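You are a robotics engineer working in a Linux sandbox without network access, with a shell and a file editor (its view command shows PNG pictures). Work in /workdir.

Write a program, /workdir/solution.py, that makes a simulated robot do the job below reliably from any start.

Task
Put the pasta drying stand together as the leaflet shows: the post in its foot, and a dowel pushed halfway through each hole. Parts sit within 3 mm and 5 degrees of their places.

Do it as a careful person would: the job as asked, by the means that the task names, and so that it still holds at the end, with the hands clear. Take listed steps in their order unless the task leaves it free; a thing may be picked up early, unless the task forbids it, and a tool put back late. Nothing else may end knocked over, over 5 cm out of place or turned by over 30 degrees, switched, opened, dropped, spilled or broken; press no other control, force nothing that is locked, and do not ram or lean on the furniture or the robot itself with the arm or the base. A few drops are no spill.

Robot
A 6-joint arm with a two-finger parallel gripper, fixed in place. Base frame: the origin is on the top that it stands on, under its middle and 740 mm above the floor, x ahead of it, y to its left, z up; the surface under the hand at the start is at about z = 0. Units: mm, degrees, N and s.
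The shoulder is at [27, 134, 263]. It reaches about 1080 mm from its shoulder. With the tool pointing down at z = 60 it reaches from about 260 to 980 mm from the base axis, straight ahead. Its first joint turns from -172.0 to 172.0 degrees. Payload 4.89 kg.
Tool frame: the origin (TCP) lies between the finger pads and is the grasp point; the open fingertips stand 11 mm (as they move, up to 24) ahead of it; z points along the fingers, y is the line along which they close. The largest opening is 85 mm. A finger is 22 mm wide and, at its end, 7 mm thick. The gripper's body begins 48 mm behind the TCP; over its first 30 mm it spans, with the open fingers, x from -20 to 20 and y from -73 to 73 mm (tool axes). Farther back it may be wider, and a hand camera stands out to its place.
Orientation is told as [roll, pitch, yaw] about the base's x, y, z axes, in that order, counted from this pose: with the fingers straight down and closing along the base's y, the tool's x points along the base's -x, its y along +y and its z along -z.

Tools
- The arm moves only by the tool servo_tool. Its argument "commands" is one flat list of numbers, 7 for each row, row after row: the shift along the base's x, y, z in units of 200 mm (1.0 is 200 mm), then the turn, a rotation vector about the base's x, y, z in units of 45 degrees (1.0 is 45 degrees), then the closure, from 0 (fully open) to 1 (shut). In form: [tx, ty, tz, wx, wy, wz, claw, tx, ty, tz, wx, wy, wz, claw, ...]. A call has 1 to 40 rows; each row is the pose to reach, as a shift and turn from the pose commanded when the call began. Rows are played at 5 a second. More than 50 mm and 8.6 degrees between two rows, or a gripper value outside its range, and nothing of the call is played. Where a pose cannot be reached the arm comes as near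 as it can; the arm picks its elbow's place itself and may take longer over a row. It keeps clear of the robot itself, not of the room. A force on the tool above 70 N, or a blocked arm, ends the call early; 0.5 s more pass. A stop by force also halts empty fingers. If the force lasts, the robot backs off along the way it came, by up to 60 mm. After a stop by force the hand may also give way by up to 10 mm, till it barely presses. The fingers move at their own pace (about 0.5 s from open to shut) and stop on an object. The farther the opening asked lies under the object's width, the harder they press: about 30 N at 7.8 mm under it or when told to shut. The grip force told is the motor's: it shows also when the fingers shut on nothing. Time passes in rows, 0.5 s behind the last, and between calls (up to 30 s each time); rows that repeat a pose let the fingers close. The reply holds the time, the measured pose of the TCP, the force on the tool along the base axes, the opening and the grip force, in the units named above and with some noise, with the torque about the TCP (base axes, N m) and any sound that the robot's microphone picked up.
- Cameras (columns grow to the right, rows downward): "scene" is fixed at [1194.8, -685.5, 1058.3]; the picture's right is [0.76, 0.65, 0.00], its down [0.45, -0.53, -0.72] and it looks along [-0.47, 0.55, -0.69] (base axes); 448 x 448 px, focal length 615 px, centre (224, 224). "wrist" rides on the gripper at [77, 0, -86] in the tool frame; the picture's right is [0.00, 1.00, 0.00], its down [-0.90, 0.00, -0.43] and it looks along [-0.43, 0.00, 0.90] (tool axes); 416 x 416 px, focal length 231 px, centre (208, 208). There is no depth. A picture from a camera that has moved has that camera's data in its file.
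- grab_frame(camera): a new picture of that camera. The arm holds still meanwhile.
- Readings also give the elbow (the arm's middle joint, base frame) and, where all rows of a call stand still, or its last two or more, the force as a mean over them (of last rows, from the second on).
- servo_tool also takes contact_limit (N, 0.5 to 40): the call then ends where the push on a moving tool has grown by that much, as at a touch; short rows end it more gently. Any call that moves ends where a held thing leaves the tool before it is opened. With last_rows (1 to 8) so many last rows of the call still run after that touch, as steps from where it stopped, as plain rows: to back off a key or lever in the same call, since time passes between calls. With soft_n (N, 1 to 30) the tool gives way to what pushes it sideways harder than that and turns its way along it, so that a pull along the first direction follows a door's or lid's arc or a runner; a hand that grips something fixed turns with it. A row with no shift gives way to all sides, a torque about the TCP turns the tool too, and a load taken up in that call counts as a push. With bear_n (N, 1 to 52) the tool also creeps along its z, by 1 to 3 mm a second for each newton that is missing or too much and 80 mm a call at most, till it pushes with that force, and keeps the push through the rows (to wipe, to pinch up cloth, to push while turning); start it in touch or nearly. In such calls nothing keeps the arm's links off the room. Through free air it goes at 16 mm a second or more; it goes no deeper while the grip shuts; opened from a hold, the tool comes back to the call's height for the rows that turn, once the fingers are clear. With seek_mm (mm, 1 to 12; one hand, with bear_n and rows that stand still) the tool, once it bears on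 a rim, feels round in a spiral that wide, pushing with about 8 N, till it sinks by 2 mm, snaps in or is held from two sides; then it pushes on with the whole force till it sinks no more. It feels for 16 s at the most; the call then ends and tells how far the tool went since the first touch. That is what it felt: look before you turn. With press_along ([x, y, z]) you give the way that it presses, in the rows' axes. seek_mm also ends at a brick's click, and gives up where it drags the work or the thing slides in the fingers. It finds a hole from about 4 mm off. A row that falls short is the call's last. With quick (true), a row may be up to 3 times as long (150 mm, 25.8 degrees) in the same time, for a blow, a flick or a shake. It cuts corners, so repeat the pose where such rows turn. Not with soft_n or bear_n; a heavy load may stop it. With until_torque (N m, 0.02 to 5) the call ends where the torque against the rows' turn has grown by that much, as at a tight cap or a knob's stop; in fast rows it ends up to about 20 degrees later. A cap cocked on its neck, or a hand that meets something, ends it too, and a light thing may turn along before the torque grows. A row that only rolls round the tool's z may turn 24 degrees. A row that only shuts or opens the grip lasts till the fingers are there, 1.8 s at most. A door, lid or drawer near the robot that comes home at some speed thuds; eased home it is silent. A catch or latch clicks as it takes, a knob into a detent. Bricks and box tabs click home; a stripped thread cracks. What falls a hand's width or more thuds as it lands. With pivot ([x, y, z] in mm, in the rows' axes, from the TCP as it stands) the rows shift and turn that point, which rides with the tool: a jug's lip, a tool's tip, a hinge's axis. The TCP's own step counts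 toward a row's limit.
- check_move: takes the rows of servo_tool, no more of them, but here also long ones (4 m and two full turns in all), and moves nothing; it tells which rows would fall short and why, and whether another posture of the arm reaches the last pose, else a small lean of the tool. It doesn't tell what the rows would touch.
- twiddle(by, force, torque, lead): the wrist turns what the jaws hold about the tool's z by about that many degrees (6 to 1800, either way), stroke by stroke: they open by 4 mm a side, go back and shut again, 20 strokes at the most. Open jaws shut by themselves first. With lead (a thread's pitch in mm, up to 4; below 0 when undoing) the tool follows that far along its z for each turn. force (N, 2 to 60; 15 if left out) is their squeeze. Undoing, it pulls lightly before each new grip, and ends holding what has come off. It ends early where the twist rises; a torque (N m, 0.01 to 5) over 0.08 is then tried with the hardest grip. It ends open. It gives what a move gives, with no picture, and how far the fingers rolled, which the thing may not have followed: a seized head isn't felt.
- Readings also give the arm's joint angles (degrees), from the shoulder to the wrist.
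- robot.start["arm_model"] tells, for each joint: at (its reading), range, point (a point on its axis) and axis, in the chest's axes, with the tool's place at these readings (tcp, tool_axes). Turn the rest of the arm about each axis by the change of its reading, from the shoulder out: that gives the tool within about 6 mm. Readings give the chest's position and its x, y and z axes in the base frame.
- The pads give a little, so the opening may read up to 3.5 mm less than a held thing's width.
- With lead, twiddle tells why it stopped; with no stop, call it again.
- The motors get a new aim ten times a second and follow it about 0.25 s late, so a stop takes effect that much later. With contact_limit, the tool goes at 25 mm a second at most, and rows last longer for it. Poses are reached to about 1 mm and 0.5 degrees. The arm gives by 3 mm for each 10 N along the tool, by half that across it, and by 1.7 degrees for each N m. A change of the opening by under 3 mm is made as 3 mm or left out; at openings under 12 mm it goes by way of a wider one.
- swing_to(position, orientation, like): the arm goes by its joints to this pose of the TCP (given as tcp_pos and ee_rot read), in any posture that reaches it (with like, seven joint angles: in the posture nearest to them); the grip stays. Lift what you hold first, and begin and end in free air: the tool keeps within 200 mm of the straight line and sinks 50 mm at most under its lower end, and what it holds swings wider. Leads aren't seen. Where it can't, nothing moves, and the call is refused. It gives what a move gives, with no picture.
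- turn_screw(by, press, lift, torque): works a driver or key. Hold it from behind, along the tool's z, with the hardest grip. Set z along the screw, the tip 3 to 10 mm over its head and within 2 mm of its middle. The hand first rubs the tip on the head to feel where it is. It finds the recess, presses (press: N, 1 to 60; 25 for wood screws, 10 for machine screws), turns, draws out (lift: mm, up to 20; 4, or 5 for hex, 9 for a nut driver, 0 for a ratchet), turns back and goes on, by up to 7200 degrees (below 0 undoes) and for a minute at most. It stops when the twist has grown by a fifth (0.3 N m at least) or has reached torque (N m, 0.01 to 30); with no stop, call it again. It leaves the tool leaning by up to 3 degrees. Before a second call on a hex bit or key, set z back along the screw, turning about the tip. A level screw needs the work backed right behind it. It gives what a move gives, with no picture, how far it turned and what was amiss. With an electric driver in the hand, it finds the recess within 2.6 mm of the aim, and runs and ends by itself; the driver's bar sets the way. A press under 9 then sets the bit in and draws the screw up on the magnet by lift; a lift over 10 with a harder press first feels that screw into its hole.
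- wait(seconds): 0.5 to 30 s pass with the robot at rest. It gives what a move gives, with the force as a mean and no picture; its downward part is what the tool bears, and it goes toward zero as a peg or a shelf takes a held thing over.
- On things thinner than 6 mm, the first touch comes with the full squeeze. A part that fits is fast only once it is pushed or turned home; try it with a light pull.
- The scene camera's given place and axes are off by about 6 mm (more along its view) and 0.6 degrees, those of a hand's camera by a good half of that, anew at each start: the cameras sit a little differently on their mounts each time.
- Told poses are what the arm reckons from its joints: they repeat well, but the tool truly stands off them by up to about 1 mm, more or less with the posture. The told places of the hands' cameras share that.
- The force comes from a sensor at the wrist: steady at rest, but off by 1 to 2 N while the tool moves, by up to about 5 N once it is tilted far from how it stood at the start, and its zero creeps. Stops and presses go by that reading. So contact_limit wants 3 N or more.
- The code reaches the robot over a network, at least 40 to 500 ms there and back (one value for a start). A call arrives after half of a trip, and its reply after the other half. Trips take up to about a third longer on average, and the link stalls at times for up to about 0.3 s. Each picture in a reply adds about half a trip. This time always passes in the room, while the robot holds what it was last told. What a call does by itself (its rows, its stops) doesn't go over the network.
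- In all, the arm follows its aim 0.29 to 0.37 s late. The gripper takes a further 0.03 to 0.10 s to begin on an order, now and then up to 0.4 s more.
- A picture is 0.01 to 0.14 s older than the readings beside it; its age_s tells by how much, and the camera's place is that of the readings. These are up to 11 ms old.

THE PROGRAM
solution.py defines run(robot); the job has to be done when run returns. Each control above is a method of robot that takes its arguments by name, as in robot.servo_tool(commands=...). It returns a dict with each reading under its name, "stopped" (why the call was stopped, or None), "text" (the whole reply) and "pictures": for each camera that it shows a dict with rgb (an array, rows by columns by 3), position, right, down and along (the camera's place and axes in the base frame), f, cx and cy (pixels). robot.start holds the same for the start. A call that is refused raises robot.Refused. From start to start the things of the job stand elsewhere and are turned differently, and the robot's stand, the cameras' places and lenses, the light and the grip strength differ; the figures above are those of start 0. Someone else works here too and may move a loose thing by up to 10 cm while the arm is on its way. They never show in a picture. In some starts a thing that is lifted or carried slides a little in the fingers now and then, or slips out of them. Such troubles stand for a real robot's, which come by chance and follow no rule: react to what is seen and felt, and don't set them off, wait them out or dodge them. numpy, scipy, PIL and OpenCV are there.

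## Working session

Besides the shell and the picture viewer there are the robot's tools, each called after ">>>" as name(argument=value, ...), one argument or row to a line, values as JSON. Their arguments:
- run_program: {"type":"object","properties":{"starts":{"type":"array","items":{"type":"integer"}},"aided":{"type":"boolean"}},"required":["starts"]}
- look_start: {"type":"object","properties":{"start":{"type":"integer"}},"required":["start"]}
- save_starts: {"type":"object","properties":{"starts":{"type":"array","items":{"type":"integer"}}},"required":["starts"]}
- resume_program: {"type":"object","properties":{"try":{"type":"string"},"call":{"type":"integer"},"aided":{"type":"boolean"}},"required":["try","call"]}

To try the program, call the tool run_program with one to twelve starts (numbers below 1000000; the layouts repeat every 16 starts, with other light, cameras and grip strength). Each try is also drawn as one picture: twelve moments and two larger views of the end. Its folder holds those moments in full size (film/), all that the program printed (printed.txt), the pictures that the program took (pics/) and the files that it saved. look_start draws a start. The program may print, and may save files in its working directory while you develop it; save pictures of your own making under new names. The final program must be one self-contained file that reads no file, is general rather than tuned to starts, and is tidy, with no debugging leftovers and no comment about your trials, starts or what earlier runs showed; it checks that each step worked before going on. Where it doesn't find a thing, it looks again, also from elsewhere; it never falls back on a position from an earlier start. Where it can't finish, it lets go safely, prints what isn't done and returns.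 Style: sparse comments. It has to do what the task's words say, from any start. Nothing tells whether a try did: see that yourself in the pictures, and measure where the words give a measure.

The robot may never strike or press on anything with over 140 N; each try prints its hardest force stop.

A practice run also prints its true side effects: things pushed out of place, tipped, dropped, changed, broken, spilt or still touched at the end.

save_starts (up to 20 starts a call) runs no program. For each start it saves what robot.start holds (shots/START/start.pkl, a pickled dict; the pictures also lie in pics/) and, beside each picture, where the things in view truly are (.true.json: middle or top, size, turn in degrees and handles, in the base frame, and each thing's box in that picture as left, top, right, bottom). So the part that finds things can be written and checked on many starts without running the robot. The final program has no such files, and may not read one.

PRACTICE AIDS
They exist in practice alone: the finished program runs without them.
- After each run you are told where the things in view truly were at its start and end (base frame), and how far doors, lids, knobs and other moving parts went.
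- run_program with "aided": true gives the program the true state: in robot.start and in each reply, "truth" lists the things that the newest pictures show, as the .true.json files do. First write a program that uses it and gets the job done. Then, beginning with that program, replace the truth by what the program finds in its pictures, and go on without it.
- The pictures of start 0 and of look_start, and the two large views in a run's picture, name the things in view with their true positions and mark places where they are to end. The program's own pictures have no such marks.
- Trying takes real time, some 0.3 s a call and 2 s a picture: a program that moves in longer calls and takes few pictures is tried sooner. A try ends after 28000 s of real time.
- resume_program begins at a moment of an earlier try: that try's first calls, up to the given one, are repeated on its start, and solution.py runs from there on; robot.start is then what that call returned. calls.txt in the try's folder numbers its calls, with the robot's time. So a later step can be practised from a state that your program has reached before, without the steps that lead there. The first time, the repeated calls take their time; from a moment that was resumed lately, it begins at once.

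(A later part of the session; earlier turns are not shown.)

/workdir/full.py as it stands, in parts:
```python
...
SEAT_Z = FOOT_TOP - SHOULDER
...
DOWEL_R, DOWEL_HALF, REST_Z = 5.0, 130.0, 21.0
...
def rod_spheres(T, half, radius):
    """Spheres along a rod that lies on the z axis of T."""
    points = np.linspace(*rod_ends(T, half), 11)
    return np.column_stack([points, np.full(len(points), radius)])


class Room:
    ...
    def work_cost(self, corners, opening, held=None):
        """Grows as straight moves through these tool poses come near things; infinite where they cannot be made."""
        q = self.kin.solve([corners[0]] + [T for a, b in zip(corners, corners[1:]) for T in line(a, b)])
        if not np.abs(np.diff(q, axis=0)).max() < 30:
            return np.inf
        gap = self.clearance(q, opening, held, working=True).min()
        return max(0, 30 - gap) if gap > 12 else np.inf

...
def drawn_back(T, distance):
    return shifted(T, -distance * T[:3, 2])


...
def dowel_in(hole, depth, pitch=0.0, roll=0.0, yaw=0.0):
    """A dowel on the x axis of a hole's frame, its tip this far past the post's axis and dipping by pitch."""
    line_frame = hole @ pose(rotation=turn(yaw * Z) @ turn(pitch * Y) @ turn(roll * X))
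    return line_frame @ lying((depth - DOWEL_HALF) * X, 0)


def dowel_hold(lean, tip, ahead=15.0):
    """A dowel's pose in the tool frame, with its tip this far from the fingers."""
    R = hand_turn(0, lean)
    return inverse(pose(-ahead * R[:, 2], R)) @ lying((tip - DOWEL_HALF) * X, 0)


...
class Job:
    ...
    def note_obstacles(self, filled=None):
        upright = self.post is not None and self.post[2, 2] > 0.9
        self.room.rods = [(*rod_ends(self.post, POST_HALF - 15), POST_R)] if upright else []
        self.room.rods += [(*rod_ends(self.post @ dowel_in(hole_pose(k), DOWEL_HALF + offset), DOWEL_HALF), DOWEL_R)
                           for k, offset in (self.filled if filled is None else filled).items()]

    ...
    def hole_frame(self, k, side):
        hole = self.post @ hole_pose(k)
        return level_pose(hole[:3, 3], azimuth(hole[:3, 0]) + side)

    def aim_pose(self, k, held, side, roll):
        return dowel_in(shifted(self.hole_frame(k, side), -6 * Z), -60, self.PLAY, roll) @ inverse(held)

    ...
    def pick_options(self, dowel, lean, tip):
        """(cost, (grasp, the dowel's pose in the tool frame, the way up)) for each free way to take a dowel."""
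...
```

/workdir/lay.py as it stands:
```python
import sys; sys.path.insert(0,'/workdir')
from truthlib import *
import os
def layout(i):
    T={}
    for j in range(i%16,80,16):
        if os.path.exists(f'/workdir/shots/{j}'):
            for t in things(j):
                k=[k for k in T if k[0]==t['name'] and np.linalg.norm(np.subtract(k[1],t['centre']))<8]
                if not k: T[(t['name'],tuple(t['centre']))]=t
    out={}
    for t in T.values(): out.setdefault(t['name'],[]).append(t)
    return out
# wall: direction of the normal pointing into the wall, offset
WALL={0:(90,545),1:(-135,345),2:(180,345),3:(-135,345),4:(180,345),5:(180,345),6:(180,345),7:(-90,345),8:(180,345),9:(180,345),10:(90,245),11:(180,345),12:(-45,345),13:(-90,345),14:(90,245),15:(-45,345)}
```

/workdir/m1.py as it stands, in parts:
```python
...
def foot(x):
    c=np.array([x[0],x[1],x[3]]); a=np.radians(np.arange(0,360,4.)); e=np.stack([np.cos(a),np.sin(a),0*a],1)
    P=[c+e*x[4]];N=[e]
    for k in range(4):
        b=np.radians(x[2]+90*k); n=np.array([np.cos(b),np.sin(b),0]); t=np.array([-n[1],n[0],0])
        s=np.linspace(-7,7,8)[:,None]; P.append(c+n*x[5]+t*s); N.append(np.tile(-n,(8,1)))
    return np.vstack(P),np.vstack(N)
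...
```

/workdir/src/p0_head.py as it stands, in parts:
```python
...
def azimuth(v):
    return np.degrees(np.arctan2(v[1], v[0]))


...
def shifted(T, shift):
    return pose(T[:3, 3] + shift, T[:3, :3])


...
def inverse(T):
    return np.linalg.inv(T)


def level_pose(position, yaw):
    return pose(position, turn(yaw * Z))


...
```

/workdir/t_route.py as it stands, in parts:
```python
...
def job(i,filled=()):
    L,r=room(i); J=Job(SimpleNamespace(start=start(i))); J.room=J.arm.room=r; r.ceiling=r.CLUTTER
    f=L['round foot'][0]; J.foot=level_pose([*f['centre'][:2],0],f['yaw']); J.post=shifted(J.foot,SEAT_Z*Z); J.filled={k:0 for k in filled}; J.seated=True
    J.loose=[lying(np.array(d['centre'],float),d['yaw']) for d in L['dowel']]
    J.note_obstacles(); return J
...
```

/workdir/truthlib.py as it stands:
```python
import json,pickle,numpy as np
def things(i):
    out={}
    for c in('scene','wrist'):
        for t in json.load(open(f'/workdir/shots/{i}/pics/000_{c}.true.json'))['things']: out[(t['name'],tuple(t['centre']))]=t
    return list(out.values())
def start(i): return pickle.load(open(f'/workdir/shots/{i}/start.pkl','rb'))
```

```bash
cd /workdir; sed -n 421,900p src/p7*
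```

```text
        return np.degrees(np.arccos(min(1.0, self.post[2, 2])))

    def straighten_post(self):
        """Sets a post that has stuck at a slant upright, by shutting the fingers on its knob over the foot's middle."""
        arm, options = self.arm, []
        for flip, lean in itertools.product((90, -90), (0, 15, -15, 30, -30)):
            R = hand_turn(azimuth(self.post[:3, 2]) + flip, lean)
            grasp = pose(np.append(self.foot[:2, 3], SEAT_Z + KNOB) - 16 * R[:, 2], R)
            way = [drawn_back(grasp, 45), grasp]
            options.append((self.room.work_cost(way, 60) + abs(lean) / 2 + arm.whim(), way))
        self.grip_in_place(options, 60)
        self.release(60)

    # The dowels

    def hole_frame(self, k, side):
        hole = self.post @ hole_pose(k)
        return level_pose(hole[:3, 3], azimuth(hole[:3, 0]) + side)

    def aim_pose(self, k, held, side, roll):
        return dowel_in(shifted(self.hole_frame(k, side), -6 * Z), -60, self.PLAY, roll) @ inverse(held)

    def plan_insertion(self, k, held, depth, start=None):
        """(side, roll) from which a dowel held like this can be brought to that depth, or None."""
        load, options = rod_spheres(held, DOWEL_HALF, DOWEL_R), []
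        for side, roll in itertools.product((0, 180), (0, 12, -12, 24, -24)):
            end = dowel_in(self.hole_frame(k, side), depth, self.PLAY, roll) @ inverse(held)
            way = [self.aim_pose(k, held, side, roll), end, drawn_back(end, 60)]
            options.append((self.room.work_cost(way, 10, load) + abs(roll) / 2 + self.arm.whim(), (side, roll)))
        return cheapest(options, lambda entry: self.arm.can_travel(self.aim_pose(k, held, *entry), 10, load, start))

    def pick_options(self, dowel, lean, tip):
        """(cost, (grasp, the dowel's pose in the tool frame, the way up)) for each free way to take a dowel."""
        arm, room = self.arm, self.room
        for flip, roll in itertools.product((False, True), (0, 8, -8, 16, -16)):
            R = rod_frame(dowel, flip)
            point = dowel[:3, 3] + (DOWEL_HALF - tip) * R[:, 0]
            grasp = grip_pose(point, R @ hand_turn(0, lean, roll), 15, 2 * DOWEL_R)
            if grasp is None:
                continue
            held = dowel_hold(lean, tip, (point - grasp[:3, 3]) @ grasp[:3, 2])
            above = arm.kin.solve(drawn_back(grasp, 55))[0]
            gap = room.clearance(above, 30)[0]
            cost = room.work_cost([drawn_back(grasp, 55), grasp], 30) if gap > 6 else np.inf
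            if cost < np.inf:
                cost += max(0, 25 - gap) + abs(roll) + room.effort(arm.joints, above) / 150 + arm.whim()
                out = R[:, 0] * np.sign(R[:, 0] @ (point - arm.kin.base)) * (1, 1, 0)
                for draw, height in itertools.product((0, 50, 100), (75, 45)):
                    lift = [shifted(grasp, draw * a * out + b * Z) for a, b in ((0, 22), (1, 24), (1, height))]
                    extra = room.work_cost(lift, 10, rod_spheres(held, DOWEL_HALF, DOWEL_R))
                    if extra < np.inf:
                        yield cost + extra + draw / 20 - height / 10, (grasp, held, lift)

    def hardest_first(self, dowels):
        """The dowels, led by those for which a full stand would leave the fewest grips."""
        self.note_obstacles(dict.fromkeys(range(len(HOLES)), 0))
        ease = [sum(any(self.pick_options(T, lean, tip)) for lean, tip, _ in self.GRIPS) + self.arm.whim() / 6 for T in dowels]
        self.note_obstacles()
        return [dowels[i] for i in np.argsort(ease, kind="stable")]

    def plan_dowel(self, k, dowels):
        """(grasp, hold, way up, way into the hole, depth allowed) for the first dowel that can be brought to hole k."""
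        for dowel, (lean, tip, nearest) in itertools.product(dowels, self.GRIPS):
            pick = cheapest(self.pick_options(dowel, lean, tip), lambda pick: self.arm.can_travel(drawn_back(pick[0], 55), 30))
            entry = pick and self.plan_insertion(k, pick[1], tip - nearest, pick[2][-1])
            if entry:
                return (*pick, entry, tip - nearest)
        return None

    def locate_dowel(self, k):
        """The plan for a loose dowel that has just been seen from close by."""
        arm, searched = self.arm, 0
        arm.set_opening(FULL_OPENING)
        while searched < 3:
            plan = self.plan_dowel(k, self.hardest_first(self.loose))
            if plan is None:
                views, searched = self.look_round(self.foot[:3, 3]), searched + 1
                self.loose = [T for z in (REST_Z, DOWEL_R) for T in spot_dowels(views, self.foot[:3, 3], 850, z)]
                continue
            middle = (plan[0] @ plan[1])[:3, 3]
            view = arm.look_at(middle, (320, 390, 470))
            view.hide(self.screens(), 4)
            seen = sorted(find_dowels(view, middle, 280), key=lambda T: np.linalg.norm(T[:3, 3] - middle))
            self.loose = [T for T in self.loose if np.linalg.norm(T[:3, 3] - middle) > 15
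                          and all(rod_distance(T[:3, 3], *rod_ends(S, DOWEL_HALF)) > 25 for S in seen)]
            plan = self.plan_dowel(k, seen)
            if plan is not None:
                self.loose += seen
                return plan
        raise Trouble("no loose dowel was found within reach")

    def screens(self):
        """The shapes that may hide a loose dowel."""
        shapes = [place(self.post @ dowel_in(hole_pose(k), DOWEL_HALF + off), DOWEL_SHAPE) for k, off in self.filled.items()]
        return shapes + [place(self.post, shape) for shape in SEATED_POST.solids] + [box_corners(*np.linspace(*PLATE, 6).T)]

    def push(self, hole, held, roll, depth, end):
        """Slides the held dowel through the hole in short steps, giving way where it binds. Returns the depth reached.
        The post leans with the dowel's drag, so the dowel dips as much and overshoots by the post's play."""
        arm, sense = self.arm, np.sign(end - depth)
        stop = end + sense * (hole[2, 3] - self.PIVOT_Z) * np.radians(self.PLAY)
        slants = [(self.PLAY, 0), (self.PLAY, 0), (3.2, 0), (0.8, 0), (self.PLAY, 1.8), (self.PLAY, -1.8)]

        def tool(depth, pitch, yaw):
            return dowel_in(hole, depth, sense * pitch, roll, yaw) @ inverse(held)

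        zero = arm.force()
        arm.slide(tool(depth, *slants[0]), step=4)
        while depth != stop:
            step = 10 if depth < 30 else 16
            ahead = stop if abs(stop - depth) <= step + 2 else depth + sense * step
            free = arm.slide(tool(ahead, *slants[0]), step=step / 2)
            if arm.width < 5:
                return depth
            felt = (arm.force() - zero) @ hole[:3, :3]
            if depth > 0:
                hole = hole @ pose((0, 0.8, 0.8) * np.clip(felt - np.clip(felt, -0.4, 0.4), -1, 1))
            if free and -sense * felt[0] < force_limit(hole[2, 3]):
                depth = ahead
                continue
            if depth < -5 or len(slants) == 1:
                arm.slide(tool(depth, *slants[0]), step=5)
                return depth
            slants.pop(0)
            arm.slide(tool(depth, *slants[0]), step=4)
        arm.slide(tool(end, 0, slants[0][1]), step=4)
        return end

    def aim(self, k, held, side, roll):
        """Holds the dowel before hole k and measures both in one picture. Returns the hole's frame and the hold."""
        arm = self.arm
        arm.travel(self.aim_pose(k, held, side, roll))
        view = arm.look()
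        frame = pose(place(view.tool, 15 * Z), (view.tool @ held)[:3, :3])
        guesses = [turned(view.tool @ held, tilt * frame[:3, 1], frame[:3, 3]) @ pose(slip * Z)
                   for tilt in (0, 4, -4, 8) for slip in (0, -4, 4, -8, 8)]
        dowel, share = fit_any(HELD_DOWEL, [view], guesses, frame, (1, 0.5, 3, 0.3, 1.5, 0.01), (10, 5, 3, 2))
        if share < 0.6:
            raise Trouble("the dowel has shifted in the fingers")
        view.hide([place(dowel, DOWEL_SHAPE)], 3)
        pivot = pose(np.append(self.foot[:2, 3], self.PIVOT_Z), self.hole_frame(k, side)[:3, :3])
        post, _ = fit(SEATED_POST, [view], self.post, pivot, (0.05, 1, 1, 0.5, 0.02, 0.05), (7, 4, 2))
        hole = level_pose((post @ hole_pose(k))[:3, 3], azimuth(pivot[:3, 0]))
        return hole if shows_hole(view, hole) else None, inverse(view.tool) @ dowel

    def take_dowel(self, k):
        """Returns the dowel's pose in the tool frame, the way into hole k and the depth that it allows."""
        arm = self.arm
        grasp, held, lift, entry, reach = self.locate_dowel(k)
        dowel = grasp @ held
        arm.set_opening(30)
        arm.travel(drawn_back(grasp, 55))
        frame = level_pose(dowel[:3, 3], azimuth(dowel[:3, 2]))
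        seen, share = fit(HELD_DOWEL, [arm.look()], dowel, frame, (1, 5, 0.1, 0.01, 0.01, 1), (8, 4, 2))
        shift = (seen - dowel)[:3, 3]
        if share < 0.5 or np.linalg.norm(shift) > 8:
            raise Trouble("the dowel is not where it was")
        self.take(shifted(grasp, shift), [shifted(T, shift) for T in lift], 2 * DOWEL_R)
        arm.load = rod_spheres(held, DOWEL_HALF, DOWEL_R)
        return dowel, held, entry, reach

    def insert_dowel(self, k):
        arm = self.arm
        dowel, held, (side, roll), reach = self.take_dowel(k)
        end = reach - 5 if reach < DOWEL_HALF else DOWEL_HALF
        for dy, dz in ((0, 0), (0, -1), (0, 1.5), (1.2, 0), (-1.2, 0)):
            hole, held = self.aim(k, held, side, roll)
            if hole is None:
                self.check_stand([k])
                side, roll = self.plan_insertion(k, held, reach) or (side, roll)
                continue
            hole = hole @ pose((0, dy, dz))
            arm.slide(dowel_in(hole, -24, self.PLAY, roll) @ inverse(held), step=12)
            depth = self.push(hole, held, roll, -24, end)
            if depth > 25:
                break
            if arm.width < 5:
                raise Trouble("the dowel slipped out of the fingers")
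            arm.slide(*[dowel_in(hole, d, -1.5, roll) @ inverse(held) for d in (depth - 4, -25, -60)], step=6)
        else:
            raise Trouble("the dowel did not go into the hole")
        self.loose = [T for T in self.loose if np.linalg.norm((T - dowel)[:3, 3]) > 15]
        self.leave_dowel(k, side, depth)

    def leave_dowel(self, k, side, depth):
        self.release(24)
        self.filled[k] = (depth - DOWEL_HALF) * (1 if side == 0 else -1)
        self.note_obstacles()

    def droop(self, offset):
        return self.DROOP * np.sign(offset) * (abs(offset) > POST_R)

    def measure_dowel(self, k, views):
        """Learns how far off the middle the dowel in hole k sits; False if its ends were not seen."""
        hole = self.post @ hole_pose(k)
        guess = dowel_in(shifted(hole, -0.3 * Z), DOWEL_HALF + self.filled[k], self.droop(self.filled[k]))
        dowel = fit(DOWEL, views, guess, hole, (0.01, 0.1, 0.1, 0.01, 0.05, 1), (5, 3, 2))[0]
        shift, ends = find_ends(views, dowel, 40)
        if ends > 0.7:
            self.filled[k] = place(inverse(hole) @ dowel, shift * Z)[0]
            self.note_obstacles()
        return ends > 0.7

    def shift_dowel(self, k):
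        """Takes the dowel in hole k by one end and slides it to the middle."""
        options, nearest = [], 95 if k < max(self.filled) else 55
        for side, lean, tip, roll in itertools.product((0, 180), (20, 5), (240, 215, 190), (0, 12, -12, 24, -24)):
            hole, off = self.hole_frame(k, side), self.filled[k] * (1 if side == 0 else -1)
            held, depth = dowel_hold(lean, tip), DOWEL_HALF + off
            grasp = dowel_in(hole, depth, self.droop(off), roll) @ inverse(held)
            end = dowel_in(hole, DOWEL_HALF, 0, roll) @ inverse(held)
            if tip - max(depth, DOWEL_HALF) > nearest:
                cost = self.room.work_cost([drawn_back(grasp, 50), grasp, end, drawn_back(end, 50)], 24)
                cost += abs(roll) / 2 + (240 - tip) / 10 + 3 * (off > 0) + self.arm.whim()
                options.append((cost, (drawn_back(grasp, 50), grasp, (hole, held, roll, depth), side)))
        *_, slide, side = self.grip_in_place(options, 24)
        if self.arm.width < 5:
            raise Trouble("the fingers closed on nothing")
        self.leave_dowel(k, side, self.push(*slide, DOWEL_HALF))

    def centre_dowel(self, k):
        for _ in range(5):
            if not self.measure_dowel(k, self.check_stand([k])):
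                raise Trouble("the dowel was not seen in its hole")
            if abs(self.filled[k]) < 1.3:
                return
            self.shift_dowel(k)
        raise Trouble("the dowel does not stay centred")

    def fill_hole(self, k):
        if k not in self.filled:
            self.insert_dowel(k)
        self.centre_dowel(k)

    def finish(self):
        for _ in range(3):
            views = self.check_stand((1, 4))
            if self.tilt() > 0.7:
                self.straighten_post()
                continue
            off = [k for k in self.filled if not self.measure_dowel(k, views) or abs(self.filled[k]) > 2]
            if not off:
                return
            for k in off:
                self.centre_dowel(k)
        raise Trouble("the stand does not stay true")

    def do(self):
        """Returns what is not done."""
        if not self.persist("looking round", self.survey, tries=3):
            return ["everything"]
        if not self.persist("post", self.seat_post, tries=7):
            return ["the post", "all dowels"]
        undone = ["dowel %d" % (k + 1) for k in range(len(HOLES)) if not self.persist("dowel %d" % (k + 1), self.fill_hole, k)]
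        if not self.persist("last check", self.finish, tries=3):
            undone.append("the last check")
        return undone


def run(robot):
    job = Job(robot)
    try:
        undone = job.do()
    except robot.Refused as refusal:
        undone = ["the rest of the job (%s)" % refusal]
    job.let_go()
    print("Not done: " + ", ".join(undone) if undone else "The stand is assembled.")
```

```bash
cd /workdir; cat src/p3*; cat src/p4*
```

```text
def tool_pose(reply):
    return pose(reply["tcp_pos"], Rotation.from_euler("xyz", reply["ee_rot"], degrees=True).as_matrix() @ DOWN)


def camera_pose(picture):
    u, _, vt = np.linalg.svd(np.column_stack([picture["right"], picture["down"], picture["along"]]))
    return pose(picture["position"], u @ vt)


def nudge(x):
    """The pose change of six numbers: a shift and a rotation vector in degrees."""
    return pose(x[:3], turn(x[3:]))


def box_corners(xs, ys, zs):
    return np.array(list(itertools.product(xs, ys, zs)), float)


def fingertip(opening):
    """How far the fingertips stand ahead of the TCP."""
    return np.sqrt(57.1 ** 2 - (opening / 2 - 4.9) ** 2) - 34


def gripper_shapes(opening):
    """Convex pieces of the gripper, in the tool frame."""
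    half, joint = opening / 2, fingertip(opening) - 45
    pad = box_corners((-11, 11), (half + 0.3, half + 8), (joint + 6, joint + 45))
    heel = box_corners((-14, 14), (half + 5, half + 30), (joint - 14, joint - 2))
    finger = [pad, np.vstack([heel, box_corners((-8, 8), (half + 7, half + 13), (joint + 28,))]),
              np.vstack([box_corners((-19.5, 19.5), (half + 3.5, half + 15), (joint - 6, joint + 3)),
                         box_corners((-19.5, 19.5), (8, 20), (-77,))]),
              np.vstack([heel, box_corners((-14, 14), (20, 66), (-72,))])]
    body = np.vstack([box_corners((-18, 18), (-18, 18), (-55,)), box_corners((-36, 36), (-36, 36), (-80,))])
    return finger + [shape * (1, -1, 1) for shape in finger] + [body]


class View:
    """A picture with its camera. A view from the hand also holds the tool pose and hides the robot."""

    def __init__(self, picture, mount, tool=None, opening=None):
        self.rgb = picture["rgb"].astype(np.float32)
        self.log = np.log(self.rgb + 10)
        self.f, self.centre = picture["f"], np.array([picture["cx"], picture["cy"]]) - 0.5
        self.tool, self.opening = tool, opening
        self.set_mount(mount)
        self.table = table_colour(self.log[::3, ::3][self.clear[::3, ::3] > 0])

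    def set_mount(self, mount, margin=0):
        self.camera = mount if self.tool is None else self.tool @ mount
        self.eye = self.camera[:3, 3]
        self.clear = np.pad(np.ones(np.subtract(self.rgb.shape[:2], 4), np.uint8), 2)
        if self.tool is not None:
            self.hide([place(self.tool, shape) for shape in gripper_shapes(self.opening)], margin)

    def hide(self, shapes, margin=0):
        for shape in shapes:
            shape = shape[(shape - self.eye) @ self.camera[:3, 2] > 1]
            if len(shape):
                hull = cv2.convexHull(np.clip(self.pixels(shape), -5000, 5000).round().astype(np.int32))
                cv2.fillConvexPoly(self.clear, hull, 0)
                cv2.polylines(self.clear, [hull], True, 0, 2 * margin + 1)

    def pixels(self, points, camera=None):
        camera = self.camera if camera is None else camera
        local = (points - camera[:3, 3]) @ camera[:3, :3]
        return local[..., :2] / np.maximum(local[..., 2:], 1.0) * self.f + self.centre

    def point_at(self, pixel, height):
        ray = self.camera[:3, :3] @ np.append((pixel - self.centre) / self.f, 1)
        return self.eye + ray * (height - self.eye[2]) / ray[2]

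    def sample(self, image, uv):
        """The image's values at these pixels, and whether each is in plain sight."""
        flat = np.clip(uv, -9, 9000).astype(np.float32).reshape(-1, 2)
        grid = np.resize(flat, (-(-len(flat) // 1000), 1000, 2))
        values = cv2.remap(image, grid, None, cv2.INTER_LINEAR, borderMode=cv2.BORDER_REPLICATE)
        seen = cv2.remap(self.clear, grid, None, cv2.INTER_NEAREST)
        values = values.reshape((-1,) + image.shape[2:])[:len(flat)]
        return values.reshape(uv.shape[:-1] + image.shape[2:]), seen.ravel()[:len(flat)].reshape(uv.shape[:-1]) > 0


class TopView:
    """Views redrawn as one map of a level; colours are logarithms, counted from the table's."""

    def __init__(self, views, middle, half, pitch, height):
        self.pitch, self.n = pitch, int(half / pitch)
        steps = np.arange(-self.n, self.n + 1) * pitch
        offsets = np.stack(np.broadcast_arrays(steps[None, :], steps[:, None], 0.0), -1)
        self.points = offsets + (middle[0], middle[1], height)
        layers = []
        for view in views:
            log, seen = view.sample(view.log, view.pixels(self.points))
            layers.append(np.where(seen[..., None], log - view.table, 9))
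        layers = np.sort(layers, 0)
        count = np.sum(layers < 9, 0, keepdims=True)
        self.seen = (count[0, ..., 0] > 0) & (np.linalg.norm(offsets, axis=-1) < half)
        median = sum(np.take_along_axis(layers, i, 0)[0] for i in (count // 2, (count - 1) // 2)) / 2
        self.colour = np.where(self.seen[..., None], median, 0).astype(np.float32)

    def peaks(self, score, apart, count):
        score = score.copy()
        for _ in range(count):
            row, column = np.unravel_index(np.argmax(score), score.shape)
            yield float(score[row, column]), row, column
            cv2.circle(score, (int(column), int(row)), int(apart / self.pitch), -9.0, -1)

    def bars(self, channels, respond, length, cap, apart=20, count=1, angles=np.arange(0, 180, 2.0)):
        """The best (score, middle, yaw) of straight things. respond gets a function that reads the channels
        at a distance to the left of the thing; its answer should be high along it and low past its ends."""
        size, turn_point = (2 * self.n + 1,) * 2, (float(self.n),) * 2
        image = np.dstack([channels, self.seen]).astype(np.float32)
        best, yaws = np.full(size, -9.0, np.float32), np.zeros(size)
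        inner, outer = (int(span / self.pitch / 2) * 2 + 1 for span in (length, length + 2 * cap))
        for angle in angles:
            matrix = cv2.getRotationMatrix2D(turn_point, float(angle), 1.0)
            level, seen = cv2.warpAffine(image, matrix, size), [True]

            def beside(distance):
                rows = np.roll(level, -int(round(distance / self.pitch)), 0)
                seen[0] = seen[0] & (rows[..., -1] > 0.99)
                return rows[..., :-1]

            response = respond(beside)
            response = np.where(seen[0], response, 0.25).astype(np.float32)
            within, whole = (cv2.boxFilter(response, -1, (n, 1), normalize=False) for n in (inner, outer))
            score = within / inner - 0.4 * (whole - within) / (outer - inner)
            score = cv2.warpAffine(score, matrix, size, flags=cv2.INTER_LINEAR | cv2.WARP_INVERSE_MAP)
            yaws[score > best] = angle
            best = np.maximum(best, score)
        return [(score, self.points[row, column], yaws[row, column])
                for score, row, column in self.peaks(best, apart, count)]


def table_colour(log):
    """The table is the brighter part of what is strongly orange."""
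    warmth = log[:, 0] - log[:, 2]
    orange = log[(warmth > 0.5) & (log[:, 1] - log[:, 2] > 0.55 * warmth)]
    if len(orange) < 20:
        return np.log(np.float32([210, 160, 95]))
    return np.median(orange[orange[:, 1] >= np.median(orange[:, 1])], 0)




def ramp(values, low, high):
    return np.clip((values - low) / (high - low), 0, 1)


def paleness(colour):
    return colour @ np.float32([0, 0.4, 0.6])


def redness(colour):
    return colour @ np.float32([1, -1.7, 0.7])


def lying(middle, yaw):
    """The pose of a level rod."""
    return pose(middle, turn(yaw * Z) @ turn(90 * Y))


def spot_foot(views, middle, half):
    """(score, middle) of the best pale disc."""
    top = TopView(views, middle, half, 3.0, FOOT_TOP)
    pale = cv2.GaussianBlur(paleness(top.colour), (0, 0), 1)
    pale = cv2.morphologyEx(pale, cv2.MORPH_OPEN, cv2.getStructuringElement(cv2.MORPH_ELLIPSE, (11, 11)))
    score = np.zeros(pale.shape, np.float32)
    for way in heading(np.arange(0, 360, 12.0)):
        (core, a), (inner, b), (outer, c) = (
            [np.roll(image, np.round(-way[1::-1] * radius / top.pitch).astype(int), (0, 1)) for image in (pale, top.seen)]
            for radius in (45, FOOT_R - 8, FOOT_R + 8))
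        score += np.where(a & b & c, np.clip((np.minimum(inner, core + 0.1) - outer) / 0.2, -1, 1), 0.2) / 30
    value, row, column = next(top.peaks(cv2.GaussianBlur(score, (0, 0), 1.2), 0, 1))
    return value, top.points[row, column] * (1, 1, 0)


def spot_socket(views, middle):
    """The foot's pose, turned like the dark square in its middle."""
    angles = np.arange(0, 360, 5.0)
    rings = middle + FOOT_TOP * Z + np.multiply.outer([10.5, 11.5, 12.5, 13.5], heading(angles))
    pale = sum(paleness(view.sample(view.log, view.pixels(rings))[0]).sum(0) for view in views)
    return level_pose(middle, np.degrees(np.angle(pale @ np.exp(4j * np.radians(angles)))) / 4)


def spot_dowels(views, middle, half, height=REST_Z):
    """Poses of thin pale bars over the table, the likeliest first."""
    top = TopView(views, middle, half, 2.5, height)
    channels = np.dstack([paleness(top.colour), top.colour @ np.float32([1, 0, -1])])

    def respond(beside):
        core, left, right = beside(0), beside(12.5), beside(-12.5)
        wood = ramp(np.maximum(np.maximum(left, right), beside(22))[..., 1], -0.35, -0.15)
        return wood * ramp(core[..., 0] - np.maximum(left, right)[..., 0], 0.0, 0.22) * ramp(core[..., 0], -0.25, 0.0)

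    found = []
    for score, at, yaw in top.bars(channels, respond, 2 * DOWEL_HALF, 25, 30, 16):
        if score > 0.55 and all(rod_distance(at, *rod_ends(T, DOWEL_HALF)) > 18 for T in found):
            found.append(lying(at, yaw))
    return found


def spot_post(views, middle, half):
    """Likely poses of the post, lying or standing, either way round."""
    def post_colour(top):
        colour = cv2.GaussianBlur(top.colour, (0, 0), 1)
        return ramp(redness(colour), 0.11, 0.19) * ramp(-colour[..., 1], 0.0, 0.2)

    def respond(beside):
        return np.minimum(beside(8), beside(-8))[..., 0] - np.maximum(beside(36), beside(-36))[..., 0]

    top = TopView(views, middle, half, 4.0, POST_R)
    bars = top.bars(post_colour(top), respond, 2 * POST_HALF - 10, 30, 40, 2, np.arange(0, 180, 3.0))
    votes = sum(post_colour(TopView([view], middle, half, 4.0, z)) for view in views for z in (40, 90, 140, 190, 240))
    peaks = top.peaks(votes - cv2.GaussianBlur(votes, (0, 0), 8), 40, 2)
    return ([lying(at, yaw + flip) for _, at, yaw in bars for flip in (0, 180)]
            + [pose(top.points[row, column] + (POST_HALF - POST_R) * Z) for _, row, column in peaks])


def spot_holes(views, T, filled=()):
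    """(darkness, pose): the post turned about its axis so that its empty holes fall on the dark spots."""
    def darkness(roll):
        total = 0.0
        for view, k, side in itertools.product(views, range(len(HOLES)), (1, -1)):
            H = T @ level_pose((0, 0, 0), roll) @ hole_pose(k)
            spots = place(H, [(16 * side, 0, z) for z in (0, -11, 11)])
            facing = unit(view.eye - spots[0]) @ H[:3, 0] * side
            log, seen = view.sample(view.log, view.pixels(spots))
            dark = np.clip(log[1:, 0].min() - log[0, 0], -0.5, 0.5) * (-1 if k in filled else 1)
            total += seen.all() * ramp(facing, 0.3, 0.6) * dark
        return total

    best = max(np.arange(0, 180, 4.0), key=darkness)
    return darkness(best), T @ level_pose((0, 0, 0), best)


def shows_hole(view, hole):
    """Whether the post's wood, with something much darker within it, is seen at the mouth of a hole."""
    ring = np.roll(heading(np.arange(0, 360, 20.0)), 1, 1)
    inner, _ = view.sample(view.log, view.pixels(place(hole, 4.2 * ring - 14.6 * X)))
    outer, seen = view.sample(view.log, view.pixels(place(hole, 9.5 * ring - 15.5 * X)))
    wood = seen & (redness(outer - view.table) > 0.08)
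    return wood.mean() > 0.5 and np.mean(inner[:, 0] < np.median(outer[wood, 0]) - 0.25) > 0.35


def spot_grey(views, middle, half):
    """Points on the grey holders and whatever else is not of wood."""
    top = TopView(views, middle, half, 3.0, 20.0)
    return top.points[top.seen & (cv2.medianBlur(top.colour @ np.float32([1, 0, -1]), 3) < -0.42)]


def spot_leaflet(views, middle, half):
    """Likely poses of the leaflet: the middle of its lower edge, with the card on the side of y."""
    top = TopView(views, middle, half, 5.0, 0.0)
    channels = np.dstack([top.colour @ np.float32([-1, 0, 1]), top.colour[..., 2]])

    def respond(beside):
        card, table = np.minimum(beside(10), beside(20)), np.minimum(beside(-10), beside(-20))
        return ramp(np.minimum(*np.moveaxis(card - table, -1, 0)), 0.05, 0.35) * ramp(card[..., 0], 0.1, 0.3)

    return [level_pose(at, yaw) for _, at, yaw in top.bars(channels, respond, 420, 60, 60, 5, np.arange(0, 360, 3.0))]


def spot_wall(views, middle, leaflet):
    """The wall behind the leaflet, found by the table's front edge, as a pose with y into it."""
    top = TopView(views, middle, 800, 5.0, 0.0)
    floor = cv2.GaussianBlur(redness(top.colour) - 0.3 * top.colour[..., 1], (0, 0), 1)
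    inner = cv2.erode(top.seen.astype(np.uint8), np.ones((7, 7), np.uint8)) > 0
    slope, offsets = np.stack(np.gradient(floor)[::-1], -1)[inner], (top.points - middle)[inner]
    edges = []
    for yaw in azimuth(leaflet[:3, 0]) + np.arange(-35, 36):
        out = heading(yaw - 90)
        steps = np.bincount(np.clip(offsets @ out / 5, 0, 99).astype(int), np.clip(slope @ out[:2], -0.025, 0.025), 100)
        steps = np.convolve(steps[20:99], [1, 1, 1], "same")
        edges.append((steps.max(), 5 * np.argmax(steps) + 102.5, yaw))
    _, distance, yaw = max(edges)
    return level_pose(middle + heading(yaw + 90) * (TABLE_DEPTH - distance), yaw)
```

```bash
cd /workdir; cat src/p5*; cat sim.py; cat t_route.py
```

```text
def lathe(*profile):
    """Points of a turned shape round the z axis, from (height, radius) pairs."""
    return np.vstack([heading(np.arange(0, 360, 7.5)) * radius + height * Z for height, radius in profile])


def hole_pose(k):
    """A hole's frame in the post's: origin on the post's axis, x along the hole."""
    return level_pose(HOLES[k][0] * Z, HOLES[k][1])


class Model:
    """A part as convex solids, whose joint outline is seen, and rims (points, facing) of holes and faces on it."""

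    def __init__(self, contrast, solids, rims=(), facing=0.55):
        self.contrast, self.solids, self.rims, self.facing = contrast, solids, rims, facing

    def outline(self, view, T):
        """Points of the part's edges in its own frame, and their normals in the picture, away from the wood."""
        eye = place(inverse(T), view.eye)
        rims = [rim for rim, facing in self.rims if unit(eye - rim.mean(0)) @ facing > self.facing]
        hulls, points, normals = [], [], []
        for i, shape in enumerate(self.solids + rims):
            solid = i < len(self.solids)
            uv = np.clip(view.pixels(place(T, shape)), -5000, 5000)
            order = cv2.convexHull(uv.astype(np.float32), returnPoints=False)[:, 0]
            hulls.append(uv[order].astype(np.float32))
            ring = np.append(order, order[0])
            sides = np.diff(uv[ring], axis=0)
            lengths = np.append(0, np.cumsum(np.linalg.norm(sides, axis=1) + 1e-6))
            at = np.linspace(0, lengths[-1], int(np.clip(lengths[-1] / (3 if solid else 2), 12, 400)), endpoint=False)
            normal = unit(sides[np.searchsorted(lengths, at, "right") - 1][:, ::-1] * (1, -1) + 1e-9)
            points.append(np.column_stack([np.interp(at, lengths, column) for column in shape[ring].T]))
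            normals.append(normal if solid else -normal)
        for i, j in itertools.permutations(range(len(self.solids)), 2):
            bare = [cv2.pointPolygonTest(hulls[j], tuple(uv), True) < -1.5 for uv in view.pixels(place(T, points[i]))]
            points[i], normals[i] = points[i][bare], normals[i][bare]
        return np.vstack(points), np.vstack(normals)

    def edges(self, view, T, reach):
        """Outline points in plain sight, the edge found near each, its normal and whether it is a clear one."""
        points, normals = self.outline(view, T)
        uv = view.pixels(place(T, points))
        steps = np.arange(-reach - 1.5, reach + 1.51, 0.5)
        across = uv[:, None] + normals[:, None] * steps[:, None]
        along = normals[:, None, ::-1] * (0.7, -0.7)
        profile, seen = view.sample(view.rgb, np.stack([across - along, across, across + along]))
        keep = seen.all((0, 2))
        profile = profile.mean(0)[keep]
        strength, steps = self.contrast(view, profile[:, :-4], profile[:, 4:]), steps[2:-2]
        best = np.argmax((strength * np.exp(-0.25 * (steps / reach) ** 2))[:, 1:-1], 1) + 1
        before, peak, after = (strength[np.arange(len(best)), best + i] for i in (-1, 0, 1))
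        offset = steps[best] + 0.25 * np.clip((before - after) / np.minimum(before - 2 * peak + after, -1e-6), -2, 2)
        return points[keep], uv[keep] + normals[keep] * offset[:, None], normals[keep], peak > 1


def paler(view, inside, outside):
    weights = np.float32([0.1, 0.35, 0.55])
    return (inside - outside) @ weights / (4 + 0.03 * np.mean(inside @ weights if inside.size else 0))


def unlike(view, inside, outside):
    return np.linalg.norm(inside - outside, axis=-1) / 14


def off_a_dowel(view, inside, outside):
    return np.maximum(paler(view, inside, outside), 0.6 * unlike(view, inside, outside))


def off_the_post(view, inside, outside):
    """A change of colour with the post's dark red on its inner side."""
    own, other = (ramp(redness(np.log(rgb + 10) - view.table), 0.08, 0.19) for rgb in (inside, outside))
    return unlike(view, inside, outside) * (0.15 + 0.85 * own) * (1.2 - 0.5 * other)


def square(half, height):
    return box_corners((-half, half), (-half, half), (height,))


def bore_rims():
    rim = lathe((14.6, 5.4))
    return [(place(T, rim), T[:3, 2]) for k in range(len(HOLES)) for side in (90, -90)
            for T in [hole_pose(k) @ pose(rotation=turn(side * Y))]]


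POST_TRUNK = lathe((SHOULDER, POST_R), (117.5, POST_R), (122, 7))
POST_KNOB = lathe((122, 7.3), (KNOB, 12.6), (POST_HALF, 7))
POST_TENON = np.vstack([square(TENON, SHOULDER), square(TENON, 2 - POST_HALF), square(TENON - 2, -POST_HALF)])
BARE_POST = Model(off_the_post, [POST_TRUNK, POST_KNOB, POST_TENON])
POST = Model(off_the_post, BARE_POST.solids, bore_rims())
SEATED_POST = Model(off_the_post, [POST_TRUNK, POST_KNOB], POST.rims)
DISC = Model(paler, [lathe((FOOT_TOP - 1.5, FOOT_R))])
FOOT = Model(paler, DISC.solids, [(square(SOCKET + 0.5, FOOT_TOP - 1), Z)])
DOWEL_SHAPE = lathe((-DOWEL_HALF, 3.5), (1.5 - DOWEL_HALF, DOWEL_R), (DOWEL_HALF - 1.5, DOWEL_R), (DOWEL_HALF, 3.5))
DOWEL = Model(off_a_dowel, [DOWEL_SHAPE])
HELD_DOWEL = Model(unlike, [DOWEL_SHAPE], [(lathe((-DOWEL_HALF, 3.5)), -Z)], 0.2)
LEAFLET = Model(paler, [np.vstack([LEAFLET_TOP, LEAFLET_TOP * X])])


def misfits(view, T, found, camera=None):
    points, uv, normals, _ = found
    return np.sum((view.pixels(place(T, points), camera) - uv) * normals, 1)


def fit(model, views, T, frame, spread, reaches=(5, 3, 2)):
    """Moves pose T onto the edges in the views. spread: how far it may be off along and about the axes of frame.
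    Returns the pose and the share of the visible outline that lies on an edge, less if the part's ends do not."""
    spread, local = np.append(spread, 0.2), inverse(frame) @ T
    x = np.zeros(7)

    def moved(x):
        return frame @ nudge(x[:6] * spread[:6]) @ local

    for reach in reaches:
        found = [model.edges(view, moved(x), reach) for view in views]

        def errors(x):
            return np.concatenate([misfits(view, moved(x), f) + x[6] * spread[6] for view, f in zip(views, found)])

        good = np.concatenate([f[3] for f in found])
        if good.sum() < 10:
            return T, 0.0
        scale = 0.25 * reach

        def softened(x):
            e = errors(x)[good] / scale
            return np.append(np.sign(e) * np.sqrt(np.log1p(e * e)) * scale, 0.7 * x)

        x = least_squares(softened, x, diff_step=1e-3, max_nfev=12).x
    T, hit = moved(x), good & (np.abs(errors(x)) < 1)
    ends = np.abs(np.concatenate([
        np.sum(unit(view.pixels(place(T, points + Z)) - view.pixels(place(T, points)) + 1e-9) * normals, 1)
        for view, (points, _, normals, _) in zip(views, found)])) > 0.7
    return T, float(min(hit.mean(), 0.2 + hit[ends].sum() / max(ends.sum(), 1)))


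def fit_any(model, views, guesses, frame, spread, reaches, enough=0.8):
    """The best fit from these first guesses, or the first that is good enough."""
    best = (None, -1.0)
    for T in guesses:
        best = max(best, fit(model, views, T, frame, spread, reaches), key=lambda pair: pair[1])
        if best[1] > enough:
            break
    return best


def fit_resting(model, views, T, reaches, roll=0.0):
    """Fits a thing that lies or stands on something level."""
    if T[2, 2] > 0.9:
        return fit(model, views, T, T, (10, 10, 0.1, 0.02, 0.02, roll + 0.02), reaches)
    return fit(model, views, T, level_pose(T[:3, 3], azimuth(T[:3, 2])), (15, 10, 0.1, roll + 0.02, 0.02, 3), reaches)


def find_post(views, middle, half):
    """The loose post's pose, or None."""
    found = []
    for T in spot_post(views, middle, half):
        T, share = fit_resting(BARE_POST, views, T, (10, 5, 3))
        darkness, T = spot_holes(views, T)
        found.append((share + darkness / (8 * len(views)), T))
    T, share = fit_resting(POST, views, max(found, key=lambda pair: pair[0])[1], (4, 3, 2), roll=5)
    return T if share > 0.45 else None


def find_leaflet(views, middle):
    found = [fit(LEAFLET, views, T, T, (40, 15, 0.1, 0.1, 0.1, 4), (14, 7, 4, 2)) for T in spot_leaflet(views, middle, 800)]
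    T, share = max(found, key=lambda pair: pair[1])
    return T if share > 0.55 else None


def find_ends(views, T, span):
    """How far along its axis a dowel lies off pose T, and the share of its visible ends that show there."""
    shifts = np.arange(-span, span, 0.25)
    scores, visible = [], []
    for view, end in itertools.product(views, (DOWEL_HALF, -DOWEL_HALF)):
        eye, out = place(inverse(T), view.eye), np.sign(end) * Z
        near = unit(eye * (1, 1, 0))
        rim, side = end * Z + 3.3 * near * np.sign(1 - eye[2] / end), np.cross(Z, near)
        spots = rim + np.array([1.8 * out, -1.8 * out, -7 * out, 8 * side - 7 * out, -8 * side - 7 * out])
        points = spots[:, None] + shifts[:, None] * Z + np.multiply.outer([-1.5, 0, 1.5], side)[:, None, None]
        rgb, seen = view.sample(view.rgb, view.pixels(place(T, points)))
        outside, inside, body, left, right = rgb.mean(0)
        strength = np.minimum(off_a_dowel(view, inside, outside) - 0.5 * unlike(view, body, inside),
                              off_a_dowel(view, body, left) + off_a_dowel(view, body, right))
        visible.append(seen.all((0, 1)))
        scores.append(np.where(visible[-1], np.log1p(np.maximum(strength, 0)), 0.5))
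    best = np.argmax(np.sum(np.sqrt(scores), 0) - 0.2 * np.abs(shifts) / span)
    return shifts[best], np.sum(np.array(scores)[:, best] > 0.6) / max(2, np.array(visible)[:, best].sum())


def find_dowels(view, middle, half):
    """Poses of the dowels in a view, each taken to lie level on a rest or on the table."""
    found = []
    for T in spot_dowels([view], middle, half):
        fits = []
        for height, bonus in ((REST_Z, 0.2), (DOWEL_R, 0)):
            guess = pose(view.point_at(view.pixels(T[:3, 3]), height), T[:3, :3])
            guess = fit_resting(DOWEL, [view], guess, (6, 3))[0]
            shift, ends = find_ends([view], guess, 80)
            guess, share = fit_resting(DOWEL, [view], guess @ pose(shift * Z), (2, 2))
            fits.append((share + ends + bonus, share, guess))
        score, share, T = max(fits, key=lambda entry: entry[0])
        if score > 1.3 and share > 0.62 and all(np.linalg.norm((T - other)[:3, 3]) > 12 for other in found):
            found.append(T)
    return found


def fit_mount(views, mount, middle):
    """The hand camera's true place on the tool and the foot's pose, from several views of the foot."""
    spread = np.array([6, 6, 6, 1, 1, 1, 20, 20, 0.5, 0.1, 0.1, 10, 0.3])
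    x, foot = np.zeros(13), pose(middle)

    def poses(x):
        return mount @ nudge(x[:6] * spread[:6]), foot @ nudge(x[6:12] * spread[6:12])

    for reach in (12, 8, 5, 3, 2, 2):
        model = FOOT if reach < 5 else DISC
        for view in views:
            view.set_mount(poses(x)[0])
        if reach == 3:
            foot = spot_socket(views, poses(x)[1][:3, 3] * (1, 1, 0))
            x[6:12] = 0
        found = [model.edges(view, poses(x)[1], reach) for view in views]
        good = np.concatenate([f[3] for f in found])

        def errors(x):
            camera, T = poses(x)
            return np.concatenate([misfits(v, T, f, v.tool @ camera) for v, f in zip(views, found)]) + x[12] * spread[12]

        def softened(x):
            e = errors(x)[good] / (0.25 * reach)
            return np.append(np.sign(e) * np.sqrt(np.log1p(e * e)) * 0.25 * reach, 1.5 * x)

        x = least_squares(softened, x, diff_step=1e-3, max_nfev=15).x
    return (*poses(x), float(np.mean(good & (np.abs(errors(x)) < 1))))


import sys,time,itertools
from feas import *
from t_route import job
import full as F
from scipy.spatial.transform import Rotation
np.set_printoptions(precision=0,suppress=True,linewidth=220)
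class V:
    def __init__(s,a): s.tool=a.tool
    def hide(s,*a): pass
    def without(s,*a): return s
    def set_mount(s,*a): pass
def play(self,poses,learn=.5,**o):
    poses=list(poses); q=self.kin.solve(poses); S['rows']+=len(poses)
    if np.isnan(q).any(): print('   NAN in play',[f.function for f in __import__('inspect').stack(0)[1:4]]); q=q[~np.isnan(q).any(1)]
    if len(q)==0: return False
    T=poses[-1]; self.goal=T
    self.reply=dict(self.reply,**{'tcp_pos':T[:3,3],'ee_rot':Rotation.from_matrix(T[:3,:3]@DOWN).as_euler('xyz',degrees=True),'joint angles':np.insert(q[-1],2,0),'grip_width':max(self.opening,9.6),'stopped':None,'ft_force':[0,0,0]})
    return True
S=dict(rows=0)
Arm.play=play; Arm.look=lambda s:V(s)
F.fit=lambda m,v,T,*a,**k:(T,1.0); F.shows_hole=lambda *a:True; F.find_ends=lambda *a:(0,1.0)
for i in map(int,sys.argv[1:]):
    J=job(i); t=time.time(); S['rows']=0; J.arm.room.random=np.random.default_rng(int(time.time()))
    if i in(10,14):
        r=np.linalg.norm((place(J.room.leaflet,LEAFLET_TOP)-K.base)[:,:2],axis=1).min(); J.room.leaflet=shifted(J.room.leaflet,{10:16,14:68}[i]*J.room.leaflet[:3,1])
    ALL=list(J.loose); F.find_dowels=lambda v,m,h:[T for T in ALL if np.linalg.norm(T[:3,3]-m)<150 and not any(np.linalg.norm((T-U)[:3,3])<5 for U in used)]
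    F.spot_dowels=lambda *a:[T for T in ALL if not any(np.linalg.norm((T-U)[:3,3])<5 for U in used)]
    used=[]; out=[]; td=Job.take_dowel
    def take(k):
        r=td(J,k); S['last']=r; return r
    J.take_dowel=take
    for k in range(len(ALL)):
        ok=J.persist('d%d'%k,J.fill_hole,k,tries=3)
        if ok: used.append(S['last'][0]); out.append('%s/%d'%(S['last'][2],S['last'][3]))
        else: out.append('FAIL')
        if ok and k==2:
            for off in (4,-4):
                J.filled[k]=off; J.persist('c%d'%k,J.centre_dowel,k,tries=2)
    print("  dowels done %.0fs"%(time.time()-t),flush=True)
    for k in list(J.filled):
        for off in (3,-3):
            J.filled[k]=off; J.persist('c%d'%k,J.centre_dowel,k,tries=2)
    P=J.post
    for a in (0,90,180,270): J.post=turned(P,2*heading(a),J.foot[:3,3]); J.persist('straighten',J.straighten_post,tries=2)
    J.post=P; J.persist('finish',J.finish,tries=2)
    print('L',i,*out,'rows',S['rows'],'%.0fs'%(time.time()-t),flush=True)
from feas import *
from types import SimpleNamespace
np.set_printoptions(precision=1,suppress=True,linewidth=220)
def job(i,filled=()):
    L,r=room(i); J=Job(SimpleNamespace(start=start(i))); J.room=J.arm.room=r; r.ceiling=r.CLUTTER
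    f=L['round foot'][0]; J.foot=level_pose([*f['centre'][:2],0],f['yaw']); J.post=shifted(J.foot,SEAT_Z*Z); J.filled={k:0 for k in filled}; J.seated=True
    J.loose=[lying(np.array(d['centre'],float),d['yaw']) for d in L['dowel']]
    J.note_obstacles(); return J
if __name__=='__main__':
    J=job(0,range(3)); r=J.room
    D=[d for d in J.loose if d[0,3]<500]
    dowel,held,lift,_,_=J.plan_dowel(3,D); g=dowel@inverse(held); print(g[:3,3],g[:3,2])
    for b in (0,55,100,150):
        q=K.solve(drawn_back(g,b)); print(b,q,r.clearance(q,30),r.clearance(q,30,working=True))
    q=K.solve(drawn_back(g,55))[0]
    print(r.route(J.arm.joints,q,30) is not None)
```

```bash
cd /workdir; cat feas.py; cat > t_six.py <<'E'
from t_route import *
import sys
for i in map(int,sys.argv[1:]):
    J=job(i,range(5)); r=J.room; arm=J.arm
    print('L',i,'foot',J.foot[:3,3],azimuth(J.foot[:3,0]))
    for d in J.loose:
        print('  dowel',d[:3,3],round(azimuth(d[:3,2])),[len(list(J.pick_options(d,l,t))) for l,t,_ in J.GRIPS])
    for yaw in (0,90,180,270):
      J.post=shifted(J.foot,SEAT_Z*Z)@level_pose((0,0,0),yaw)
      row=[]
      for k in range(6):
        J.filled={j:0 for j in range(k)}; J.note_obstacles()
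        s=''
        for l,t,n in J.GRIPS:
            held=dowel_hold(l,t); load=rod_spheres(held,DOWEL_HALF,DOWEL_R); c=0
            for side,roll in itertools.product((0,180),(0,12,-12,24,-24)):
                end=dowel_in(J.hole_frame(k,side),t-n,J.PLAY,roll)@inverse(held)
                c+=r.work_cost([J.aim_pose(k,held,side,roll),end,drawn_back(end,60)],10,load)<np.inf
            s+='%d '%c
        row.append(s)
      print('  yaw',yaw,'| '.join(row))
E
python t_six.py 2 8
```

```text
from lay import *
from full import *
np.set_printoptions(precision=0,suppress=True,linewidth=220)
K=Kinematics(start(0))
GUESS={1:(309,-639,138),5:(-125,-767,69),6:(-245,-850,92),7:(820,-242,180),8:(-215,-640,90)}
def room(i):
    L=layout(i); r=Room(K)
    l=[*L['leaflet'][0]['centre'][:2],L['leaflet'][0]['yaw']] if 'leaflet' in L else GUESS[i]
    r.leaflet=level_pose([*l[:2],0],l[2])@pose((0,-96,0))
    a,o=WALL[i]; r.wall=level_pose(heading(a)*o,a-90)
    return L,r
def grip(point,az,lean,roll=0,ahead=15):
    R=turn(az*Z)@turn(roll*X)@turn(-lean*Y)@DOWN
    return pose(point-ahead*R[:,2],R)
def rodpose(c,az): return pose(c,turn(az*Z)@turn(90*Y))
if __name__=='__main__':
  for i in range(16):
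    L,r=room(i); f=L['round foot'][0]; c=np.array([*f['centre'][:2],0.])
    print('L',i,'r',np.hypot(c[0]-60,c[1]).round())
    for lean,Lg,near in((25,178,48),(20,145,55),(12,105,70)):
        r.rods=[(c,c+275*Z,17)]
        out=[]
        for k in range(6):
            res=[]
            for h in(127,247):
              best='  -  '
              for roll in (0,12,-12,24,-24):
                for az in (f['yaw']+30*k,f['yaw']+30*k+180):
                  u=heading(az)
                  T0=grip(c+h*Z-u*(Lg+70),az,lean,roll)
                  held=rod_spheres(inverse(T0)@rodpose(c+h*Z-u*200,az),130,5)
                  r0=r.work_clearance([T0,grip(c+h*Z-u*max(near,Lg-130),az,lean,roll)],10,held)
                  if r0>12 and best=='  -  ': best='%2d:%2d'%(abs(roll),r0)
              res.append(best)
            out.append('/'.join(res))
        r.rods=[]; o2=[]
        for d in L['dowel']:
            best='-'
            for roll in (0,8,-8,16,-16):
              for sg in(0,180):
                az=d['yaw']+sg; cc=np.array(d['centre'],float); T=grip(cc-(Lg-130)*heading(az),az,lean,roll)
                if r.work_clearance([shifted(T,70*Z),T],32)>12 and best=='-': best=str(abs(roll))
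            o2.append(best)
        print('  ',lean,'  '.join(out),'   picks',*o2)
L 2 foot [ 112. -574.    0.] 78.0
  dowel [ 262. -832.   21.] 102 [0, 0, 0]
  dowel [ 216. -841.   21.] 102 [0, 0, 2]
  dowel [ 172. -850.   21.] 102 [0, 0, 12]
  dowel [ 230. -307.   21.] 102 [10, 14, 42]
  dowel [ 183. -317.   21.] 102 [0, 6, 20]
  dowel [ 140. -326.   21.] 102 [0, 2, 12]
  yaw 0 3 7 7 | 0 4 7 | 4 5 5 | 5 5 5 | 5 5 5 | 6 8 8 
  yaw 90 5 5 5 | 5 5 5 | 7 8 8 | 3 7 6 | 0 4 6 | 3 5 5 
  yaw 180 3 7 7 | 0 4 7 | 4 5 5 | 5 5 5 | 5 5 5 | 6 8 8 
  yaw 270 5 5 5 | 5 5 5 | 7 8 8 | 3 7 6 | 0 4 6 | 3 5 5 
L 8 foot [   5. -553.    0.] -92.0
  dowel [ 132. -839.   21.] 88 [0, 0, 0]
  dowel [  84. -838.   21.] 88 [0, 0, 4]
  dowel [  40. -837.   21.] 88 [0, 0, 6]
  dowel [ 183. -294.   21.] 90 [6, 14, 30]
  dowel [ 136. -294.   21.] 90 [2, 0, 4]
  dowel [  91. -294.   21.] 90 [0, 0, 2]
  yaw 0 2 2 2 | 4 5 5 | 5 5 5 | 5 5 5 | 5 4 4 | 3 5 4 
  yaw 90 5 5 5 | 5 5 4 | 4 5 5 | 0 1 2 | 3 5 5 | 5 5 5 
  yaw 180 2 2 2 | 4 5 5 | 5 5 5 | 5 5 5 | 5 4 4 | 3 5 4 
  yaw 270 5 5 5 | 5 5 4 | 4 5 5 | 0 1 2 | 3 5 5 | 5 5 5 
```

```bash
cd /workdir; cat > t_six2.py <<'E'
from t_route import *
import sys
for i in map(int,sys.argv[1:]):
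  for n in (-1,0,1,2,3):
    J=job(i,range(max(n,0))); r=J.room; arm=J.arm
    if n<0: r.rods=[]
    print('L',i,n,[[len(list(J.pick_options(d,l,t))) for l,t,_ in J.GRIPS] for d in J.loose])
E
python t_six2.py 2 8; grep -n "WALL" lay.py; ls view shots/2/pics
```

```text
L 2 -1 [[30, 30, 24], [30, 30, 26], [30, 30, 28], [18, 18, 42], [12, 12, 20], [12, 14, 16]]
L 2 0 [[0, 0, 0], [0, 0, 2], [0, 0, 12], [18, 18, 42], [8, 10, 20], [4, 10, 16]]
L 2 1 [[0, 0, 0], [0, 0, 2], [0, 0, 12], [18, 18, 42], [0, 10, 20], [0, 2, 12]]
L 2 2 [[0, 0, 0], [0, 0, 2], [0, 0, 12], [18, 18, 42], [0, 10, 20], [0, 2, 12]]
L 2 3 [[0, 0, 0], [0, 0, 2], [0, 0, 12], [18, 18, 42], [0, 10, 20], [0, 2, 12]]
L 8 -1 [[30, 30, 30], [30, 30, 34], [30, 30, 36], [18, 18, 30], [6, 2, 4], [4, 2, 2]]
L 8 0 [[0, 0, 0], [0, 0, 4], [0, 0, 10], [18, 18, 30], [4, 2, 4], [2, 2, 2]]
L 8 1 [[0, 0, 0], [0, 0, 4], [0, 0, 10], [18, 18, 30], [4, 2, 4], [2, 2, 2]]
L 8 2 [[0, 0, 0], [0, 0, 4], [0, 0, 10], [18, 18, 30], [4, 2, 4], [2, 2, 2]]
L 8 3 [[0, 0, 0], [0, 0, 4], [0, 0, 10], [18, 18, 30], [4, 2, 4], [2, 2, 2]]
15:WALL={0:(90,545),1:(-135,345),2:(180,345),3:(-135,345),4:(180,345),5:(180,345),6:(180,345),7:(-90,345),8:(180,345),9:(180,345),10:(90,245),11:(180,345),12:(-45,345),13:(-90,345),14:(90,245),15:(-45,345)}
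shots/2/pics:
000_scene.json
000_scene.png
000_scene.true.json
000_wrist.json
000_wrist.png
000_wrist.true.json

view:
a.png
b.png
g0.png
g1.png
g2.png
g3.png
```

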